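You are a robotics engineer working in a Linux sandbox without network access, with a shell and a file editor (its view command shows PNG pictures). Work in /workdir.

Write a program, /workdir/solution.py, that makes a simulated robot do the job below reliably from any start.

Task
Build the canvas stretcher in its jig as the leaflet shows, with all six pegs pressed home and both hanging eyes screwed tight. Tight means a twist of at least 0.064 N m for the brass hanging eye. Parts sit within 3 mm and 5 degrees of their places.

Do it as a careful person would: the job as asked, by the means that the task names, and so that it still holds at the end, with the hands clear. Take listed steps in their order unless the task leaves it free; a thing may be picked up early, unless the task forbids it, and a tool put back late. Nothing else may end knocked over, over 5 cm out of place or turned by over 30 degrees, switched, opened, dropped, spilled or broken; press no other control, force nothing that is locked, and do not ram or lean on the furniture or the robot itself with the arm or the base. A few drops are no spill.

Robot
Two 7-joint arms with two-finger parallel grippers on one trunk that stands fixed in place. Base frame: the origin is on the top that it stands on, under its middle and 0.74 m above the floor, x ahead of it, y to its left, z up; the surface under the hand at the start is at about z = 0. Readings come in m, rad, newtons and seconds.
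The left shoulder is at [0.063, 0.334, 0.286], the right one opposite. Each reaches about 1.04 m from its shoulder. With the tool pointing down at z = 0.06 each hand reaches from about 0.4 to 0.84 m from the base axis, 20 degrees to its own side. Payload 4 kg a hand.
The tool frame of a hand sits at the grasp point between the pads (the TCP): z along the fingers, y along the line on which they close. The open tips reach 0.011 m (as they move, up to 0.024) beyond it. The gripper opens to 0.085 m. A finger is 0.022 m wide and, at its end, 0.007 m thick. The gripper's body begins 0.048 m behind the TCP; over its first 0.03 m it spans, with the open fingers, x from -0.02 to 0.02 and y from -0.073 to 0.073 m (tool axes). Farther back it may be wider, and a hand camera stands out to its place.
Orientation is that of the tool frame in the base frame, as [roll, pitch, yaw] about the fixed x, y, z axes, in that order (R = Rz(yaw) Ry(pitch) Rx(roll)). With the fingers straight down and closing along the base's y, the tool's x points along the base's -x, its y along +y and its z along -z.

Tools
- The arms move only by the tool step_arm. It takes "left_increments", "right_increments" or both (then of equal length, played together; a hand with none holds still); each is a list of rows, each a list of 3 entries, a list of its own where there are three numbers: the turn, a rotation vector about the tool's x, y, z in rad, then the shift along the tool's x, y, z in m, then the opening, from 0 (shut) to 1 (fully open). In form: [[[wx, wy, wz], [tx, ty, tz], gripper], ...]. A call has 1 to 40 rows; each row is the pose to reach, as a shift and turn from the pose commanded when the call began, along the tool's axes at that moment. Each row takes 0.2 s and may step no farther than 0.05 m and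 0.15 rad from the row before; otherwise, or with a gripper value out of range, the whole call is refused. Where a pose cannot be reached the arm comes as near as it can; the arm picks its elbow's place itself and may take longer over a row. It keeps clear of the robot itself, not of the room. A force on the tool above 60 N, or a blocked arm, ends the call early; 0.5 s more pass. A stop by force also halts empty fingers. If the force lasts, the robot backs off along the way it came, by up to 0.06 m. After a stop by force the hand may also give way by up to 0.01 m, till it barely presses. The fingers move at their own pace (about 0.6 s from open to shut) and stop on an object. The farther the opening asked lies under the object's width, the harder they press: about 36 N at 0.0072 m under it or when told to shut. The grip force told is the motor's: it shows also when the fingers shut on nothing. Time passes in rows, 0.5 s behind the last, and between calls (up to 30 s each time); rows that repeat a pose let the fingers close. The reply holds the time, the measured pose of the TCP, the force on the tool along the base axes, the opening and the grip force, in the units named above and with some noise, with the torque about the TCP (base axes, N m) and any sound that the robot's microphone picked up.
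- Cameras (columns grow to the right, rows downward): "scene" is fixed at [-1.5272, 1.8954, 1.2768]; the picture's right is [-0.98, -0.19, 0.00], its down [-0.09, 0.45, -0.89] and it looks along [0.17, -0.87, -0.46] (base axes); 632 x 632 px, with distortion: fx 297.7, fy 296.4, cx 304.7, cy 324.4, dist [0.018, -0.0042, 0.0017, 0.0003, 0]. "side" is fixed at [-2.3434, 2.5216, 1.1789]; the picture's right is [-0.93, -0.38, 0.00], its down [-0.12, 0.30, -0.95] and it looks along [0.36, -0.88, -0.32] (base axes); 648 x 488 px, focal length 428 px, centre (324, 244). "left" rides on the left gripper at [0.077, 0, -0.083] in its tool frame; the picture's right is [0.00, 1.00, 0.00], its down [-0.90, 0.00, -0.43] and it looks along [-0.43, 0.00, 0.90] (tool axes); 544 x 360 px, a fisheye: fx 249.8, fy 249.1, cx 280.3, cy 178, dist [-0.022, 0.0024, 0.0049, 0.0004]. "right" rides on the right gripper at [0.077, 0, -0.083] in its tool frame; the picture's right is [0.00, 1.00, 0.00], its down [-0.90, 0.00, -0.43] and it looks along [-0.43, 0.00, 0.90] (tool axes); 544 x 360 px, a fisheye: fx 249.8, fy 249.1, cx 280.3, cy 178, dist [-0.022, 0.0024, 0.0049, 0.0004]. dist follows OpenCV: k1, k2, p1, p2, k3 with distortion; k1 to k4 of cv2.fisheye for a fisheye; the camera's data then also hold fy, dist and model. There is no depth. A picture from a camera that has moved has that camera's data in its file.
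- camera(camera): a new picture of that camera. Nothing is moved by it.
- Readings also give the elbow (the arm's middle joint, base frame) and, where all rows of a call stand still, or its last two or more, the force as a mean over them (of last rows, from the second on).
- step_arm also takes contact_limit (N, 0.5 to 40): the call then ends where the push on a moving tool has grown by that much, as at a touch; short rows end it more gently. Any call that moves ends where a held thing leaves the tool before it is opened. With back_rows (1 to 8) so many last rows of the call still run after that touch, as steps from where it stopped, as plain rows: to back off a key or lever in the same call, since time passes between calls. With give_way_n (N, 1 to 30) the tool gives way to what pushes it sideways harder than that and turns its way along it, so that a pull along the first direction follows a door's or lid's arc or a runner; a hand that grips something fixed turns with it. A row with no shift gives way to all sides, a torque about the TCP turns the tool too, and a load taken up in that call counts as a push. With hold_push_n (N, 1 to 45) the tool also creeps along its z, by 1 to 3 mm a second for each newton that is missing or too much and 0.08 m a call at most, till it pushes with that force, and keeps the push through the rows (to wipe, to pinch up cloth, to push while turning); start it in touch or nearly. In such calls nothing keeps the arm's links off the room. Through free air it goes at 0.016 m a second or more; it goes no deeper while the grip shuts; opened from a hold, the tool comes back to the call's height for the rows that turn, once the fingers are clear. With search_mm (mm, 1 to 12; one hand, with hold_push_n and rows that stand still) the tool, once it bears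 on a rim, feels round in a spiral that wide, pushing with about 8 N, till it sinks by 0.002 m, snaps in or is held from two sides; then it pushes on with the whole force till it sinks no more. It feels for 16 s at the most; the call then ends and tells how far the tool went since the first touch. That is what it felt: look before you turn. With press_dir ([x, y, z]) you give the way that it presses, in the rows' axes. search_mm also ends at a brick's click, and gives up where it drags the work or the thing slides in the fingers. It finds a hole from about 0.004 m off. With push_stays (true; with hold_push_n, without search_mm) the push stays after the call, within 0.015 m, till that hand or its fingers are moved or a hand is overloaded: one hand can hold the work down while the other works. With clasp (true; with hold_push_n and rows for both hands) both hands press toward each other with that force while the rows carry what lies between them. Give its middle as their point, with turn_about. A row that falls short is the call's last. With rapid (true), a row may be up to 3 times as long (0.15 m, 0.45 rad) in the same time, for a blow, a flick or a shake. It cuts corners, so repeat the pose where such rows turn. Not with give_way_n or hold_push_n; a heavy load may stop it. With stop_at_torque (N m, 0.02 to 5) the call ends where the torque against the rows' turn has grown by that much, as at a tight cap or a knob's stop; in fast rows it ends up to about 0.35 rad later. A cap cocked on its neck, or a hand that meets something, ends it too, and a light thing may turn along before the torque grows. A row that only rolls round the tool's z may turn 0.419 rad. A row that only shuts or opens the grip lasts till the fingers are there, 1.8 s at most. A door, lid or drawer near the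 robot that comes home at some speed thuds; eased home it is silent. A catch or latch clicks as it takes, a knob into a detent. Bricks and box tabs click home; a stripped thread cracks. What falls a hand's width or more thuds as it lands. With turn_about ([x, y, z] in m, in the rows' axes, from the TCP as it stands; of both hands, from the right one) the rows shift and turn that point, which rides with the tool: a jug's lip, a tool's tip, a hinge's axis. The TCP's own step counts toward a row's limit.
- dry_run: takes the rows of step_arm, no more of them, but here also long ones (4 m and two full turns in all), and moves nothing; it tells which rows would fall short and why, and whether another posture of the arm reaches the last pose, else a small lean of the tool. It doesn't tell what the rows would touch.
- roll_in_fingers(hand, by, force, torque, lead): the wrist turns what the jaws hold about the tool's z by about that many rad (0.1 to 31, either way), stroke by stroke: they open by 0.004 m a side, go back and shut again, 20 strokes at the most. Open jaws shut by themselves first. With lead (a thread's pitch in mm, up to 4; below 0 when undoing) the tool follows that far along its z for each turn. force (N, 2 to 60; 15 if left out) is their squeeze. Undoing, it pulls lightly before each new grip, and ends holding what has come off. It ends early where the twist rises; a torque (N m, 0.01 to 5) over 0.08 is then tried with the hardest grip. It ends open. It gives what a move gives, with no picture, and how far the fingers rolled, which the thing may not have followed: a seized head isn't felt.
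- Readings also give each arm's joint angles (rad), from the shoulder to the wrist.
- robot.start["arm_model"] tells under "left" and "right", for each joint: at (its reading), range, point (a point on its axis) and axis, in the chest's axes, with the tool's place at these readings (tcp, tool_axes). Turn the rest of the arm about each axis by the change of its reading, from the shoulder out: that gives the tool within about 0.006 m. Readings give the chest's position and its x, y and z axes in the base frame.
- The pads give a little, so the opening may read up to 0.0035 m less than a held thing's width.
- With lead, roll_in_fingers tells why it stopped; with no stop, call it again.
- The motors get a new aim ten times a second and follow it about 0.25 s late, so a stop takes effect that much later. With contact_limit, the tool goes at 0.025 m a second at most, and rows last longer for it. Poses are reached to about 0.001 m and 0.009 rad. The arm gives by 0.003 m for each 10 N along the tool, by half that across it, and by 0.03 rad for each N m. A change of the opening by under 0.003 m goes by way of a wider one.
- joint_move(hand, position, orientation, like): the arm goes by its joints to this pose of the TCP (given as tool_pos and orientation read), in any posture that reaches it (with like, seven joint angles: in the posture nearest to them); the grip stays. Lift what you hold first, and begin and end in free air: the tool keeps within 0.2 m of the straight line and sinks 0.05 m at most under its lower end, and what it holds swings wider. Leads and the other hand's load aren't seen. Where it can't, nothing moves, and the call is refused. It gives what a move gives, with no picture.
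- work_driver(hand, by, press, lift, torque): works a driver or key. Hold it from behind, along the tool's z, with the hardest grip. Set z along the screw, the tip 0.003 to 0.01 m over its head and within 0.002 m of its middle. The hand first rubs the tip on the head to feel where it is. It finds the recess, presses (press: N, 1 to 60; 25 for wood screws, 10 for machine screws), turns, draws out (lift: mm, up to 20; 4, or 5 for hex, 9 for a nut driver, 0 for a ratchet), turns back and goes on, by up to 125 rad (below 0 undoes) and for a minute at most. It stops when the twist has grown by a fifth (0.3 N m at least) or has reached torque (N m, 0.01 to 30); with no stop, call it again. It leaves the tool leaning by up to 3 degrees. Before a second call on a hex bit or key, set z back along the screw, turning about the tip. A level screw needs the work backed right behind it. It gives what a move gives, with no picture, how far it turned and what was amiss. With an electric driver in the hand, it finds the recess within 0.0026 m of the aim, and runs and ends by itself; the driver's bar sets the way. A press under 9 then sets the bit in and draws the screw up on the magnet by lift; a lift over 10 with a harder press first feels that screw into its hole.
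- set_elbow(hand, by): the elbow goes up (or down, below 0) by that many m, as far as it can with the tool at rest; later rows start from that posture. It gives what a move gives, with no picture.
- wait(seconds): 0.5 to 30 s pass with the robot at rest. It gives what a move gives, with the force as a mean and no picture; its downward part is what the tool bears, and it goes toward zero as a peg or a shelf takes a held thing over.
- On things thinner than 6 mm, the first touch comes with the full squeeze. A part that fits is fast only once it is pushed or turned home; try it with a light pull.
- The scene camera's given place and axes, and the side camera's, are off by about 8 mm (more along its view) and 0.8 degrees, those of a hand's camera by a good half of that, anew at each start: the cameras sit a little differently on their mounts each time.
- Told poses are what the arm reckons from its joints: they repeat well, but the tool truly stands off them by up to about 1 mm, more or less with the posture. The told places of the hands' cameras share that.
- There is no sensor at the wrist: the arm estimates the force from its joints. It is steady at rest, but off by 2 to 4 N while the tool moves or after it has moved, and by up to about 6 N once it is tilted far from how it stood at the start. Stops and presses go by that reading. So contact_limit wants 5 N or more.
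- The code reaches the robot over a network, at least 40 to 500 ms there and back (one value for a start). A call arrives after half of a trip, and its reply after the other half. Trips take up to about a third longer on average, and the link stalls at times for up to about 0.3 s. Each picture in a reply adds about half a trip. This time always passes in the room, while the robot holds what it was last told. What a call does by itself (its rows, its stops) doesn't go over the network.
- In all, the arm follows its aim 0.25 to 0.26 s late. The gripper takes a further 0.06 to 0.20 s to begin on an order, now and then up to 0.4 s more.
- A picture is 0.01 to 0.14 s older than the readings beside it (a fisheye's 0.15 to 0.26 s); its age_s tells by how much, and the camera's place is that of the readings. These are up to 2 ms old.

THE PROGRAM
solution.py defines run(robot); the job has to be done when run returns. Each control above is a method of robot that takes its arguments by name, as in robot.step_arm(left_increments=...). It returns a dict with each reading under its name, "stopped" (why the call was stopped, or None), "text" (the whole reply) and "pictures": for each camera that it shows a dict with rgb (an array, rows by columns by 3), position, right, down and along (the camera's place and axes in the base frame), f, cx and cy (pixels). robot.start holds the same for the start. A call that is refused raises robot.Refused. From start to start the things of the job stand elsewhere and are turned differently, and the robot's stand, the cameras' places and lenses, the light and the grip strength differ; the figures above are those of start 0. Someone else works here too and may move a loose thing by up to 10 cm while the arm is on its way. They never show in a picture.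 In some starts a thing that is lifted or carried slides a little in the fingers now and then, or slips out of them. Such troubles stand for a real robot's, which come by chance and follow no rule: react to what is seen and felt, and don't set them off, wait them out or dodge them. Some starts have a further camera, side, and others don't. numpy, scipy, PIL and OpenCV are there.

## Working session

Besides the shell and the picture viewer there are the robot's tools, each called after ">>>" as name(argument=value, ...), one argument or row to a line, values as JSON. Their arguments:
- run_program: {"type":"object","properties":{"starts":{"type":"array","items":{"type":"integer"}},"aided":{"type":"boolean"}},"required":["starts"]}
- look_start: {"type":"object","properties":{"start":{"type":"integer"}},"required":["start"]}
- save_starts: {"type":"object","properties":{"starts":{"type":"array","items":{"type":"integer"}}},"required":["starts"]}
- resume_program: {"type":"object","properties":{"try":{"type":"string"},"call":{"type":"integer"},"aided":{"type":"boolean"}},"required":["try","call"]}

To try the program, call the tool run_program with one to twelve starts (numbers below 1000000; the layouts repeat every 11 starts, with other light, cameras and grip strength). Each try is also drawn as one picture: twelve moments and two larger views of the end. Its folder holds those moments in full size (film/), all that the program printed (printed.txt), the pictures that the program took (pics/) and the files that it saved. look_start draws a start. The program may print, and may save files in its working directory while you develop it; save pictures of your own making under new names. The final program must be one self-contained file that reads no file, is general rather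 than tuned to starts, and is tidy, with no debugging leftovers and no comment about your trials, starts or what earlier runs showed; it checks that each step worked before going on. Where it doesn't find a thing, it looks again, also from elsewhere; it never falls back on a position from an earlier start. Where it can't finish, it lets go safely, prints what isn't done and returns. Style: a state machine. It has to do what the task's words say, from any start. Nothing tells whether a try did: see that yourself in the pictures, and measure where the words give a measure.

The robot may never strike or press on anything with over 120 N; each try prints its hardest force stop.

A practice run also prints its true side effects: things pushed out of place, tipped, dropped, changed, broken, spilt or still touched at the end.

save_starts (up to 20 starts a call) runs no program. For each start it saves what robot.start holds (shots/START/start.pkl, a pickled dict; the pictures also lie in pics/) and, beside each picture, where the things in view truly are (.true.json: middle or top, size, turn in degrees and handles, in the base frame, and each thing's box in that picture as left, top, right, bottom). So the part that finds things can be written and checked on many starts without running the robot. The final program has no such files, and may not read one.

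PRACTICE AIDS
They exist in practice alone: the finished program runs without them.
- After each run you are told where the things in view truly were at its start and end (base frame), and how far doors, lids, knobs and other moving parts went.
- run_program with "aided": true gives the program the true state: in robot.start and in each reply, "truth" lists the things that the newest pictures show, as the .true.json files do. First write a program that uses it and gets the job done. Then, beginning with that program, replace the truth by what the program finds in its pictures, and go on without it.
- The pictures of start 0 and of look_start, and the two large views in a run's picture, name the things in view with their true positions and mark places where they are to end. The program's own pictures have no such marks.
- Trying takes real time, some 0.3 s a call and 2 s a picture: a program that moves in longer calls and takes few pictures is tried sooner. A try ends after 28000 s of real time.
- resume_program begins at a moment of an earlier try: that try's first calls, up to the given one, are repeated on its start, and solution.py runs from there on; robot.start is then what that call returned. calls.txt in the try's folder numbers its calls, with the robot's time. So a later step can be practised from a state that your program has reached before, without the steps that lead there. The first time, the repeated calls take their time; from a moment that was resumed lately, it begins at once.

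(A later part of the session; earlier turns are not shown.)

```bash
cd /workdir; awk '/^== /{c=$6} c>=399 && c<=425' runs/026_start62/out.txt | sed 's/  */ /g' | cut -c1-170; awk '/^== /{c=$6} c==597' runs/026_start62/out.txt | sed 's/  */ /g' | cut -c1-170
```

```text
== plan t 627.2 call 399 right seat None
 grasp cost 3.9 lean 0 gap 36 width 22 pad -6.0,3.3 seat 11
== pick t 627.2 call 399 right seat 11
 #400 step_arm r t 629.3 [0.4614, -0.3917, 0.0981] F [-0.4, -1.7, 1.7] M [0.31, -0.08, 0.0] gap 0.036 0.2
 #401 joint_move r t 630.4 [0.4706, -0.3947, 0.0798] F [-0.3, -0.2, 2.1] M [-0.02, -0.12, 0.0] gap 0.036 0.1
 #403 camera r pic 60
 seen_again
 fit eye q0.88 [ 456.5 -392.1 10.4] yaw78.2 tilt96.9 moved [-1.1 0. 0. ]
 #404 step_arm r t 632.7 [0.4698, -0.3949, 0.0595] F [0.9, -1.5, 2.3] M [0.19, 0.04, 0.05] gap 0.036 0.0
 #405 step_arm r {'contact_limit': 6} t 635.9 [0.4703, -0.3947, 0.0345] F [0.9, -1.6, 1.3] M [0.18, 0.16, 0.09] gap 0.036 0.1
 touch_down ends -0.3 above, off [0.2 0.2]
 #406 step_arm r t 636.9 [0.4704, -0.395, 0.0348] F [1.1, -1.7, 0.6] M [0.22, 0.18, 0.06] gap 0.036 0.1
 #407 step_arm r {'contact_limit': 6} t 638.6 [0.4703, -0.3948, 0.0287] F [0.3, -1.4, 1.3] M [0.13, 0.09, 0.11] gap 0.036 0.1
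 >> stopped in row 4 (right hand): the force on the tool changed by as much as was asked; the commanded pose now lies on the row's line, as far along as the tool got
 touch_down ends -1.1 above, off [0.2 0.1]
 #408 step_arm r t 639.8 [0.4706, -0.3947, 0.03] F [0.9, -1.5, 3.5] M [0.26, 0.07, 0.13] gap 0.022 39.2
 #409 step_arm r t 641.0 [0.4703, -0.3952, 0.0795] F [0.4, -0.2, -0.7] M [0.01, 0.1, 0.06] gap 0.022 38.6
== right_eye t 641.0 call 409 right seat 11
 #410 joint_move r t 644.5 [0.4328, -0.2134, 0.0938] F [0.7, -2.3, 1.3] M [0.17, -0.06, 0.07] gap 0.022 38.7
 #411 joint_move r t 647.8 [0.4042, -0.0776, 0.0984] F [1.3, -2.7, -0.2] M [0.21, 0.14, 0.24] gap 0.022 39.0
 #412 joint_move r t 649.8 [0.394, -0.0317, 0.0934] F [1.3, -2.5, 2.2] M [0.0, 0.27, 0.33] gap 0.022 38.5
 regard
 #414 camera r pic 61
 fit eye q0.85 [394.5 -27.3 68.2] yaw177.4 tilt45.7 moved [ 0.5 -0.1 -1.3]
 fit eye q0.82 [394.5 -27.8 68.5] yaw177.0 tilt52.1 moved [ 0.4 0.8 -3.4]
 fit eye q0.81 [394.4 -26.5 68.3] yaw177.5 tilt37.9 moved [ 0.3 -1.5 0.6]
 fit eye q0.84 [394.6 -27. 67.3] yaw175.9 tilt43.8 moved [ 0.1 0.3 -0.8]
 follow
 fit jig q0.96 [352.7 -61. 9.5] yaw-0.2 tilt0.0 moved [-1.6 -0.3 1. ]
 #415 step_arm r {'contact_limit': 20} t 657.0 [0.3918, -0.0345, 0.1058] F [1.2, -0.1, -0.9] M [0.08, 0.18, 0.01] gap 0.022 39.0
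== insert t 657.0 call 415 right seat 11
 #416 joint_move r t 658.6 [0.3495, 0.0825, 0.1047] F [0.4, -1.3, 0.5] M [0.16, 0.07, 0.24] gap 0.022 38.9
 regard
 #418 camera r pic 62
 fit eye q0.56 [352. 76.4 76. ] yaw23.2 tilt8.1 moved [-1.1 1. 0.2]
 fit eye q0.44 [352.7 75.3 77.4] yaw27.3 tilt1.6 moved [-1.4 2.5 1. ]
 fit eye q0.57 [351.8 77. 75.6] yaw21.9 tilt14.4 moved [-0.4 -0.9 -0.7]
 fit eye q0.57 [351.7 76.7 75.9] yaw23.5 tilt10.8 moved [-0.3 0.4 -0.1]
 #419 joint_move r t 661.2 [0.3472, 0.0845, 0.1031] F [1.7, 0.3, 1.7] M [-0.09, 0.21, 0.16] gap 0.022 39.1
 regard
 #421 camera r pic 63
 fit eye q0.58 [353.5 75. 75.6] yaw42.3 tilt1.0 moved [ 0.3 -0.1 -0.1]
 fit eye q0.56 [353.9 74.7 76.5] yaw46.6 tilt7.6 moved [-1. 1.7 0.3]
 fit eye q0.57 [353. 75.8 75.3] yaw40.4 tilt8.1 moved [ 1.3 -1.6 -0.8]
 fit eye q0.58 [353.6 74.9 75.5] yaw44.9 tilt1.4 moved [ 0.1 -0.1 -0.1]
 follow
 fit jig q0.83 [353.4 -60.6 10.5] yaw-0.3 tilt0.0 moved [0.7 0.4 2. ]
 hole_in
 fit short bar q0.97 [353.7 75.8 26. ] yaw0.0 tilt0.0 moved [-0.3 -0. 0. ]
 #422 step_arm r t 663.3 [0.3348, 0.0846, 0.0903] F [1.0, 0.4, 1.8] M [-0.06, 0.2, 0.03] gap 0.022 39.3
 #423 step_arm r {'contact_limit': 6} t 665.7 [0.3351, 0.085, 0.0738] F [0.6, -0.9, 1.3] M [0.24, 0.03, 0.2] gap 0.022 38.7
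 touch_down ends -8.2 above, off [ 0.3 -0.1]
 #424 step_arm r t 666.5 [0.3346, 0.0847, 0.0784] F [0.6, 0.4, -1.1] M [0.02, 0.04, -0.01] gap 0.022 38.7
insert: the eye does not meet the frame where it should
!! TROUBLE the eye does not meet the frame where it should
== recover t 666.5 call 424 right seat 11
 #425 step_arm r t 667.5 [0.3346, 0.0855, 0.1104] F [1.3, -1.0, 0.3] M [0.16, 0.19, -0.05] gap 0.022 39.0
== set_down t 667.5 call 425 right seat 11
 #426 joint_move r t 670.7 [0.4508, 0.1823, 0.0978] F [0.6, -1.9, 0.6] M [0.05, 0.2, 0.09] gap 0.022 38.9
 #427 joint_move r t 672.6 [0.5296, 0.2476, 0.0779] F [1.6, -2.0, 0.8] M [-0.15, 0.16, 0.42] gap 0.022 39.0
 #428 step_arm r {'contact_limit': 6} t 678.1 [0.5296, 0.2478, 0.0362] F [1.3, -0.9, 3.2] M [-0.39, 0.14, 0.34] gap 0.022 38.8
 >> stopped in row 24 (right hand): the force on the tool changed by as much as was asked; the commanded pose now lies on the row's line, as far along as the tool got
 touch_down ends 8.2 above, off [-0.2 0.1]
 #429 step_arm r t 679.1 [0.5296, 0.2478, 0.0361] F [1.0, -1.3, 2.9] M [-0.37, 0.14, 0.28] gap 0.0332 0.0
 #430 step_arm r t 680.3 [0.5292, 0.247, 0.0865] F [1.2, -0.9, 1.4] M [-0.21, 0.16, 0.03] gap 0.0332 0.0
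== plan t 1060.7 call 597 left seat None
 grasp cost 3.5 lean 0 gap 50 width 38 pad 6.0,6.1 seat None
== pick t 1060.7 call 597 left seat None
 #598 step_arm l t 1063.6 [0.5412, 0.2834, 0.0919] F [-0.1, -0.6, -1.4] M [0.04, 0.02, 0.01] gap 0.0504 0.1
 #599 joint_move l t 1066.4 [0.5262, 0.2665, 0.0726] F [-1.5, -0.9, 0.1] M [0.13, -0.12, -0.01] gap 0.0504 0.0
 #601 camera l pic 101
 seen_again
 fit eye q0.90 [531.9 265.6 5.4] yaw-178.5 tilt84.8 moved [-0. -0.9 -0. ]
 #602 step_arm l t 1068.6 [0.5255, 0.2658, 0.0516] F [-1.1, -1.5, 0.1] M [0.27, -0.15, 0.0] gap 0.0504 0.1
 #603 step_arm l {'contact_limit': 6} t 1071.8 [0.5254, 0.2657, 0.0268] F [-0.5, -0.4, -0.2] M [0.05, 0.01, 0.12] gap 0.0504 0.1
 touch_down ends -0.4 above, off [-0.5 0.1]
 #604 step_arm l t 1072.8 [0.5257, 0.2656, 0.0273] F [-0.7, -0.3, -0.5] M [0.08, 0.0, 0.07] gap 0.0504 0.1
 #605 step_arm l {'contact_limit': 6} t 1074.2 [0.5258, 0.2656, 0.0265] F [-1.1, -0.7, 0.3] M [0.17, -0.08, 0.16] gap 0.0504 0.1
 >> stopped in row 4 (left hand): the force on the tool changed by as much as was asked; the commanded pose now lies on the row's line, as far along as the tool got
 touch_down ends 4.3 above, off [-0.1 -0. ]
pick: something is in the way at the eye
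!! TROUBLE something is in the way at the eye
```

```bash
cd /workdir; awk '/^== /{c=$6} c>=498 && c<=508' runs/026_start61/out.txt | sed 's/  */ /g' | cut -c1-170 | tail -9; for s in 53 55 58; do grep -B3 "the held thing left the tool" runs/026_start$s/out.txt | grep "#" | sed 's/  */ /g' | cut -c1-150| tail -3; done
```

```text
 #506 step_arm r {'contact_limit': 6} t 885.9 [0.3773, -0.5979, 0.0258] F [-0.4, -0.1, 1.0] M [0.04, 0.06, -0.08] gap 0.0304 0.1
 touch_down ends -0.5 above, off [-0.2 -0.2]
 #507 step_arm r t 887.4 [0.3773, -0.5979, 0.0269] F [-0.2, 0.1, 2.3] M [-0.07, 0.06, -0.02] gap 0.0155 33.8
 #508 step_arm r t 888.9 [0.3776, -0.598, 0.0759] F [1.1, -0.2, -1.7] M [-0.06, 0.1, -0.05] gap 0.0155 33.5
== insert t 888.9 call 508 right seat 10
 #509 joint_move r t 895.4 [0.4808, -0.4155, 0.0665] F [0.0, -1.1, -1.2] M [0.15, -0.01, 0.06] gap 0.0 25.7
 >> stopped (right hand): the held thing left the tool; the commanded pose is now the measured one
insert: stopped (right hand): the held thing left the tool; the commanded pose is now the measured one
!! TROUBLE stopped (right hand): the held thing left the tool; the commanded pose is now the measured one
 #126 step_arm r t 222.0 [0.3802, -0.3504, 0.0827] F [-0.5, 0.6, 0.4] M [-0.14, 0.05, 0.05] gap 0.0319 30.6
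 #127 joint_move r t 225.6 [0.3588, -0.1221, 0.0991] F [-0.9, 0.2, 0.7] M [-0.1, -0.03, 0.02] gap 0.0 21.4
 #580 joint_move r t 970.6 [0.5487, -0.3549, 0.0922] F [-0.1, 1.4, -0.3] M [-0.37, 0.12, 0.05] gap 0.0156 40.5
 #581 joint_move r t 972.0 [0.5836, -0.3899, 0.078] F [0.2, 0.0, -1.4] M [0.06, 0.18, 0.08] gap 0.0 32.5
 #582 step_arm r {'contact_limit': 6} t 972.8 [0.5832, -0.3901, 0.0776] F [0.4, 0.1, -1.2] M [0.01, 0.22, 0.14] gap 0.0 31.7
 #195 step_arm r t 303.3 [0.4712, -0.4567, 0.0947] F [3.1, 1.0, 0.0] M [-0.01, 0.51, 0.11] gap 0.0159 23.5
 #196 joint_move r t 307.0 [0.2516, 0.0794, 0.0949] F [3.9, 1.3, 0.4] M [-0.03, 0.51, 0.11] gap 0.0 16.7
```

```bash
cd /workdir && ls dev && wc -l dev/s*.py && cat dev/s9_job.py
```

```text
base.py
build.py
cal0.py
cap.py
ds.py
ed.py
lib.py
mont.py
probe.py
proxy.py
py
s1_geometry.py
s2_arm.py
s3_camera.py
s4_shapes.py
s5_finders.py
s6_scene.py
s7_grasps.py
s8_hands.py
s9_job.py
show
story
stress.py
tds
vis0.py
why
x1.py
x2.py
x3.py
x4.py
xbase.py
xs.py
xs2.py
   143 dev/s1_geometry.py
   384 dev/s2_arm.py
   214 dev/s3_camera.py
   153 dev/s4_shapes.py
   276 dev/s5_finders.py
   217 dev/s6_scene.py
   295 dev/s7_grasps.py
   168 dev/s8_hands.py
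   399 dev/s9_job.py
    36 dev/stress.py
  2285 total


# ------------------------------------------------------------------------------------- the job

PATIENCE = 20           # setbacks after which the job is given up
PEG_TOP = FRAME_TOP - SHANK[PEG] + PEG.size[2]
WEDGE_FORCE = 15        # N, for a tip that has found its hole but rubs on the rim
PITCH, THREAD_TURNS = 0.00165, 3
TWIST = 0.12            # N m, well above what counts as tight
ROUND_THE_RING = 0.034  # an opening in which an eye's ring can turn freely

# A peg is pushed, if need be harder, and then round about, which slides a frame off a fence that it rides on.
PUSHES = [dict(hold_push_n=25), dict(hold_push_n=40), dict(hold_push_n=25, search_mm=4)]

# Where a bar is tried round its seen seat: mm along it, mm across it and degrees. There is a new
# look before each row.
BAR_PROBES = [[(0, 0, 0), (1.2, 0, 0), (-1.2, 0, 0), (0, 1, 0), (0, -1, 0)],
              [(0, 0, 0), (0, 0, 0.35), (0, 0, -0.35), (2.4, 0, 0), (-2.4, 0, 0), (3.6, 0, 0), (-3.6, 0, 0)],
              grid((0, 1.2, -1.2, 2.4, -2.4), (0, 1, -1), [0]), grid((0, 1.2, -1.2), (0, 1, -1), (0.35, -0.35))]

# Where a tip is tried round the seen hole, in mm: along the camera's view, in which a single
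# picture tells least, and across it. There is a new look before each row.
PROBES = [[(0, 0), (1.5, 0), (-1.5, 0), (0, 1.3), (0, -1.3)],
          [(0, 0), (3, 0), (-3, 0), (1.5, 1.3), (1.5, -1.3), (-1.5, 1.3), (-1.5, -1.3)],
          [(0, 0), (4.5, 0), (-4.5, 0), (3, 1.3), (3, -1.3), (-3, 1.3), (-3, -1.3)]]


class Job:
    """The state machine. Each state is a method that returns the next state, or raises Trouble.

    survey -> choose -> (examine) -> plan -> pick -> lay_bar -> check_bar -> choose
                                                  -> (right_eye) -> insert -> choose -> press or screw
                                                  -> set_down -> choose
                     -> drag -> survey
    Trouble leads to recover, and from there to set_down, survey or choose.
    """

    def __init__(self, robot):
        self.scene = Scene()
        self.hands = Hands(robot, self.scene)
        self.first_views = [self.hands.view_of(arm, robot.start) for arm in (self.hands.arm, self.hands.other)]
        self.thing = self.grasp = self.seat = self.last_trouble = None
        self.setbacks = 0
        self.outdated = True        # whether the bench has to be surveyed before the next step
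        self.tried_spots, self.tried_grasps = [], []
        self.turned = dict.fromkeys(HOLES, 0.0)
        self.chance = np.random.default_rng(0)

    def run(self):
        state = self.survey
        while state:
            try:
                state = state()
            except Trouble as trouble:
                print(f"{state.__name__}: {trouble}")
                self.note(trouble)
                state = self.recover if self.setbacks < PATIENCE else self.give_up

    def note(self, trouble):
        self.setbacks += 1
        self.outdated |= isinstance(trouble, Surprise) or str(trouble) == str(self.last_trouble)
        self.last_trouble = trouble
        if self.thing:
            self.tried_spots.append(self.thing.centre)
        if self.grasp:
            self.tried_grasps.append(self.grasp.pose)

    def survey(self):
        """Looks over the whole bench with both hands; after a setback, from other places."""
        hands, views, self.first_views = self.hands, self.first_views, []
        self.thing = self.grasp = None
        stray = np.array([0.04, 0.04, 25, 8]) * (self.setbacks > 0)
        for arm in (hands.arm, hands.other):
            hands.use(arm)
            hands.survey(views, lambda: stray * self.chance.uniform(-1, 1, 4))
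        self.scene.read(views)
        self.outdated = False
        return self.choose

    def choose(self):
        """Takes the leaflet's next step, and the thing to do it with."""
        scene, self.thing, self.grasp = self.scene, None, None
        if self.outdated:
            return self.survey
        to_do = [seat for seat in SEATS if seat not in scene.done]
        if not to_do:
            return self.finish
        kind = to_do[0].kind
        self.seat = next((seat for seat in to_do if seat.kind is kind and seat in scene.filled), None)
        if self.seat:
            return self.check_bar if kind not in SHANK else self.press if kind is PEG else self.screw
        things = scene.loose_ones(kind)
        if not things and self.setbacks:
            things = [thing for thing in scene.hints if thing.kind is kind and not self.tries_at(thing)]
        if not things:
            raise Surprise(f"no {kind.name} is to be seen")
        self.thing = min(things, key=self.later)
        if self.tries_at(self.thing) % 3 == 2 and not scene.in_board(self.thing):
            return self.drag
        return self.examine if kind in SHANK else self.plan

    def later(self, thing):
        """Things go first that lie on the jig or on others, that showed well and were seldom tried in vain."""
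        return self.tries_at(thing) - 3 * self.scene.on_jig(thing) - 20 * thing.centre[2] - thing.quality

    def tries_at(self, thing):
        return sum(np.linalg.norm(spot - thing.centre) < 0.015 for spot in self.tried_spots)

    def drag(self):
        """Slides a thing that was twice tried in vain to where it has more room."""
        hands, thing = self.hands, self.thing
        way, goals, costs = plan_drag(self.scene, Planner(hands.arm, hands.other, self.scene.boxes(thing), 0), thing)
        goal = goals[hands.hover(hands.nearest(thing.centre), 0, goals, costs)]
        arm = hands.arm
        if arm.touch_down(goal, 0.004) > 0.005:
            raise Surprise(f"something is in the way at the {thing.kind.name}")
        arm.go(moved(arm.aim, way), step=0.004, hold_push_n=8)
        arm.rise(HOVER)
        self.tried_spots.append(thing.centre)
        return self.survey

    def examine(self):
        """Looks closely from two sides at how a small part lies."""
        scene, hands, part = self.scene, self.hands, self.thing
        hands.use(hands.nearest(part.centre)[0])
        views = []
        for _ in range(2):
            views.append(hands.look(*close_views(part, scene.boxes(part), views)))
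        expected = part in scene.loose
        scene.forget(part)
        scene.follow(views)
        seen = find_part(views, part.kind, part.centre, scene.boxes(), 0.02)
        if seen is None or seen.quality < SURE or not scene.may_be_loose(seen):
            raise (Surprise if expected else Trouble)(f"the {part.kind.name} is not where it was seen")
        self.thing = scene.settled(views, seen)
        scene.loose.append(self.thing)
        return self.plan

    def plan(self):
        """Finds a grasp; a thing that cannot go in as it can be gripped is laid aside first."""
        hands, thing = self.hands, self.thing
        for arm in hands.nearest(thing.centre):
            hands.use(arm)
            for direct in (True, False) if thing.kind in SHANK else (thing.kind in ON_SIDE,):
                self.grasp = plan_grasp(self.scene, arm, hands.other, thing, direct, self.tried_grasps)
                if self.grasp:
                    self.seat = self.grasp.seat
                    return self.pick
        raise Trouble(f"no hand gets at the {thing.kind.name}")

    def pick(self):
        """Looks once more from above, grips and lifts."""
        scene, hands, arm, grasp, kind = self.scene, self.hands, self.hands.arm, self.grasp, self.thing.kind
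        arm.set_gap(grasp.gap)
        arm.travel(hands.planner(), grasp.posture, raised(grasp.pose, HOVER))
        seen = scene.seen_again(hands.snap(), grasp.thing, self.thing)
        grasp.thing, grasp.pose = seen, seen.pose @ inverse(grasp.held.pose)
        arm.go(raised(grasp.pose, 0.03))
        if arm.touch_down(just_above := raised(grasp.pose, 0.005)) < 0.002:
            arm.settle(just_above, 0.0008)
            arm.touch_down(grasp.pose, 0.003 if kind is EYE else 0.001)
        if arm.pose[2, 3] > grasp.pose[2, 3] + 0.003:
            raise Surprise(f"something is in the way at the {kind.name}")
        arm.set_gap(0)
        if not hands.grips(grasp.width):
            arm.set_gap(grasp.gap)
            raise (Trouble if kind in SHANK else Surprise)(f"the fingers missed the {kind.name}")
        off = (inverse(arm.pose) @ grasp.pose)[:3, 3]
        hands.held = grasp.held.carried(frame(off * [1, 0, 1]))
        scene.forget(self.thing)
        if arm.rise(HOVER) or not hands.grips(grasp.width):
            raise Surprise(f"the {kind.name} did not come up")
        if self.seat is None:
            return self.set_down
        return self.right_eye if askew(hands.held) else self.insert if kind in SHANK else self.lay_bar

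    def right_eye(self):
        """Turns an eye that was gripped lying so that it points along the fingers."""
        hands, planner = self.hands, self.hands.planner()
        way = righting_way(self.scene, planner, hands.held)
        if way is None:
            raise NoWay("the hand cannot get to the brace to right the eye")
        best, start, posture = way
        hands.arm.travel(planner, posture, start)
        self.scene.follow([hands.regard()], hands.load.boxes)
        if hands.arm.go(*righting_paths(self.scene.jig.pose, hands.held)[best], step=0.008, contact_limit=20):
            raise Trouble("the eye was lost or caught at the brace")
        hands.held = in_line(hands.held)
        return self.insert

    def lay_bar(self):
        """Lowers the bar, trying round the seen place until it sinks all the way into its seat."""
        scene, hands, arm = self.scene, self.hands, self.hands.arm
        width = self.seat.kind.width
        for probes in BAR_PROBES:
            hands.bring(width, self.seat)
            goal = min(seat_goals(scene, hands.held, self.seat)[0], key=lambda goal: swing_between(goal, arm.pose))
            place, height = scene.place(self.seat).pose, 0.014
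            arm.go(raised(goal, ABOVE_SEAT))
            for forth, aside, yaw in probes:
                spot = place @ level(0.001 * forth, 0.001 * aside, 0, yaw * DEG) @ inverse(place) @ goal
                arm.settle(raised(spot, height), swing=0.004, tries=3)
                height = arm.touch_down(spot, 0.003)
                if not hands.grips(width):
                    raise Trouble(f"the {self.seat.kind.name} has slipped in the fingers")
                if height < 0.0022:
                    hands.let_go(width + RELEASE)
                    scene.filled[self.seat] = self.seat
                    return self.check_bar
                arm.rise(0.003)
                height += 0.003
                if height > 0.0155:     # higher than on a fence: the bar has shifted in the fingers
                    break
            arm.rise(ABOVE_SEAT - height)
        raise Surprise(f"the {self.seat.kind.name} does not sink into its seat")

    def check_bar(self):
        """Looks from the side, where a bar that rides up on something shows."""
        place = self.scene.place(self.seat)
        sides = heading(place.pose[:3, 1]) + np.array([0, np.pi])
        view = self.hands.look(*views_about(place.centre, 0.26, sides, 30 * DEG))
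        self.scene.follow([view])
        if not self.scene.bar_in([view], self.seat):
            raise Surprise(f"the {place.kind.name} does not lie in its seat")
        self.scene.done.add(self.seat)
        return self.choose

    def insert(self):
        """Stands the peg or eye in its hole, trying round the seen place until the tip sinks in."""
        scene, hands, arm, kind = self.scene, self.hands, self.hands.arm, self.seat.kind
        for probes in PROBES:
            goal, ahead = self.aim_at_hole(hands.bring(kind.width, self.seat))
            for forth, aside in probes:
                spot = moved(goal, 0.001 * (forth * ahead + aside * np.cross(Z, ahead)))
                arm.settle(raised(spot, 0.003))
                depth = -arm.touch_down(spot, SET_IN[kind] + 0.001)
                if 0.001 < depth < 0.006:
                    depth = -arm.touch_down(spot, SET_IN[kind] + 0.001, WEDGE_FORCE)
                if not hands.grips(kind.width):
                    raise Trouble(f"the {kind.name} has slipped in the fingers")
                if depth > 0.005:
                    scene.fill(self.seat, hands.let_go(kind.width + RELEASE))
                    self.turned[self.seat] = 0.0
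                    return self.choose
                arm.rise(0.003 + max(depth, 0))
                goal = raised(goal, max(-depth, 0))
            arm.rise(ABOVE_HOLE - 0.003)
        raise Trouble(f"the {kind.name} does not go into its hole")

    def aim_at_hole(self, view):
        """The tool pose that puts the tip on the hole, and the level direction of the view. A picture
        shows on which lines of sight tip and hole lie; a touch beside the hole tells where on them."""
        scene, hands, arm = self.scene, self.hands, self.hands.arm
        mouth, sight = scene.hole_in(view, self.seat, hands.load.boxes), unit(hands.load.pose[:3, 3] - view.eye)
        goal = level(*mouth, heading(hands.load.pose[:3, 0])) @ inverse(hands.held.pose)
        beside = moved(goal, np.copysign(0.012, -self.seat.pose[0, 3]) * scene.jig.pose[:3, 0])
        arm.go(raised(beside, 0.008))
        early = arm.touch_down(beside, 0.008)
        arm.rise(0.004)
        if abs(early) > 0.006:
            raise Surprise(f"the {self.seat.kind.name} does not meet the frame where it should")
        farther = -early * sight[2] / (sight[2] ** 2 + 0.1)
        return moved(goal, early * Z - farther * sight * [1, 1, 0]), unit(sight * [1, 1, 0])

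    def hover_over_hole(self, gap, height, yaws):
        """Brings an upright hand above the hole, from where it can come down to this height."""
        hands, (x, y, _) = self.hands, self.scene.place(self.seat).centre
        hands.hover((hands.arm, hands.other), gap, np.array([level(x, y, height, yaw) @ DOWN for yaw in yaws]))

    def standing_part(self, views):
        part = self.scene.part_in(views, self.seat)
        if part is None:
            self.scene.empty(self.seat)
            raise Surprise(f"the {self.seat.kind.name} does not stand in its hole")
        return part

    def press(self):
        """Pushes the peg home with the shut finger tips."""
        scene, hands = self.scene, self.hands
        self.hover_over_hole(0, PEG_TOP + tip_reach(0), FULL_TURN)
        arm, view = hands.arm, hands.snap()
        self.standing_part([view])
        x, y, _ = scene.hole_in(view, self.seat)
        goal = frame((x, y, PEG_TOP + tip_reach(0)), arm.aim[:3, :3])
        arm.go(raised(goal, 0.016))
        arm.touch_down(goal, 0.002)
        for push in PUSHES:
            arm.go(arm.aim, rest=8, **push)
            proud = arm.pose[2, 3] - goal[2, 3]
            if proud < (0.0015 if "snap" in arm.readings["text"] else 0):
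                break
        arm.rise(HOVER)
        if not -0.004 < proud < 0.0015:
            raise Trouble(f"the peg's head stands {1000 * proud:.0f} mm off its home")
        scene.filled[self.seat] = self.seat
        scene.done.add(self.seat)
        return self.choose

    def screw(self):
        """Turns the eye in by half turns, then in short strokes until the twist has risen."""
        goal = self.straddle_eye()
        arm, seat, stroke = self.hands.arm, self.seat, 0.0
        while self.turned[seat] < 2 * np.pi * (THREAD_TURNS + 3):
            free = 2 * np.pi * THREAD_TURNS - 1.0 - self.turned[seat]
            by = min(free, np.pi) if free > 0.5 else 0.5
            if stroke + by > np.pi + 0.7:
                arm.set_gap(ROUND_THE_RING)
                arm.roll(-np.pi)
                stroke -= np.pi
                arm.settle(self.ring_grip(goal) @ turn(stroke * Z), 0.0008, tries=1)
            before, grip = arm.pose, dict(torque=0.08) if free > 0.5 else dict(torque=TWIST, force=30)
            reply = arm.call("roll_in_fingers", hand=arm.name, by=by, lead=1000 * PITCH, **grip)
            arm.aim, arm.opening = arm.pose, arm.gap
            gained = by + rotvec_of((inverse(before @ turn(by * Z)) @ arm.pose)[:3, :3])[2]
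            stroke, self.turned[seat] = stroke + gained, self.turned[seat] + max(gained, 0.5)
            if "twist at the wrist rose" in reply["text"] and grip["torque"] == TWIST:
                arm.set_gap(ROUND_THE_RING)
                arm.rise(HOVER)
                self.scene.fill(seat, Thing(EYE, level(*self.scene.place(seat).pose[:3, 3], heading(arm.pose[:3, 0]))))
                self.scene.done.add(seat)
                return self.choose
        self.turned[seat] = 0.0
        arm.set_gap(ROUND_THE_RING)
        raise Trouble("the eye turns without getting tight")

    def ring_grip(self, pose):
        """The pose at the height at which the pads cover the ring, as far in as the eye is now."""
        depth = min(SET_IN[EYE] + PITCH * self.turned[self.seat] / (2 * np.pi), SHANK[EYE])
        return raised(pose, FRAME_TOP - depth + EYE.hold - 0.006 + tip_reach(0) - pose[2, 3])

    def straddle_eye(self):
        """Sets the open jaws round the ring, on the eye's axis, with the wrist wound back."""
        scene, hands = self.scene, self.hands
        yaw = heading(scene.filled[self.seat].carried(scene.jig.pose).pose[:3, 0])
        self.hover_over_hole(ROUND_THE_RING, self.ring_grip(DOWN)[2, 3], (yaw, yaw + np.pi))
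        arm, views = hands.arm, [hands.snap()]
        wound_back = hands.arm.wrist_roll < 0
        arm.roll(np.pi if wound_back else -np.pi)
        views.append(hands.snap())
        if wound_back:
            arm.roll(-np.pi)
        eye = self.standing_part(views)
        mouth = np.mean([scene.hole_in(view, self.seat) for view in views], 0)
        goal = min((self.ring_grip(level(*mouth, heading(eye.pose[:3, 0]) + half) @ DOWN) for half in (0, np.pi)),
                   key=lambda goal: swing_between(goal, arm.pose))
        arm.go(raised(goal, 0.03))
        if arm.touch_down(goal) > 0.003:
            raise Trouble("something is in the way at the eye")
        arm.settle(goal)
        return goal

    def set_down(self):
        """Lays the thing on a free spot, where it can be gripped better; an upright bar is put back."""
        hands, arm, grasp = self.hands, self.hands.arm, self.grasp
        self.outdated |= hands.held.kind in ON_SIDE.values()
        try:
            if hands.held.kind not in ON_SIDE:
                goal = hands.carry(grasp.width, None)
            else:
                goal = grasp.thing.pose @ inverse(hands.held.pose)
                hands.reach(raised(goal, HOVER)[None], ends=goal[None])
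        except NoWay:
            goal, self.outdated = hands.straight_down(), True
        arm.touch_down(goal, 0.002)
        if arm.gap < 0.002:
            raise Surprise(f"the {hands.held.kind.name} has slipped out of the fingers")
        self.scene.loose.append(hands.let_go(min(grasp.gap, grasp.width + RELEASE)))
        self.setbacks += 0.5
        return self.choose

    def recover(self):
        """Gets the hand clear, and empty."""
        hands = self.hands
        hands.get_clear()
        if hands.held and hands.arm.gap > 0.002:
            return self.set_down
        if hands.held:
            hands.held, self.outdated = None, True
        return self.choose

    def finish(self):
        self.hands.park()
        print("The stretcher is built: bars seated, six pegs pressed home, both eyes tight.")

    def give_up(self):
        """Sets down what the hand holds, gets clear and tells what is left to do."""
        hands = self.hands
        with contextlib.suppress(Trouble):
            if hands.held:
                hands.arm.touch_down(hands.straight_down())
                hands.let_go(hands.arm.gap + RELEASE)
            hands.get_clear()
            hands.park()
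        left = [seat.kind.name for seat in SEATS if seat not in self.scene.done]
        print("Not done:", ", ".join(f"{left.count(name)} x {name}" for name in dict.fromkeys(left)) or "parking the arm")


def run(robot):
    Job(robot).run()
```

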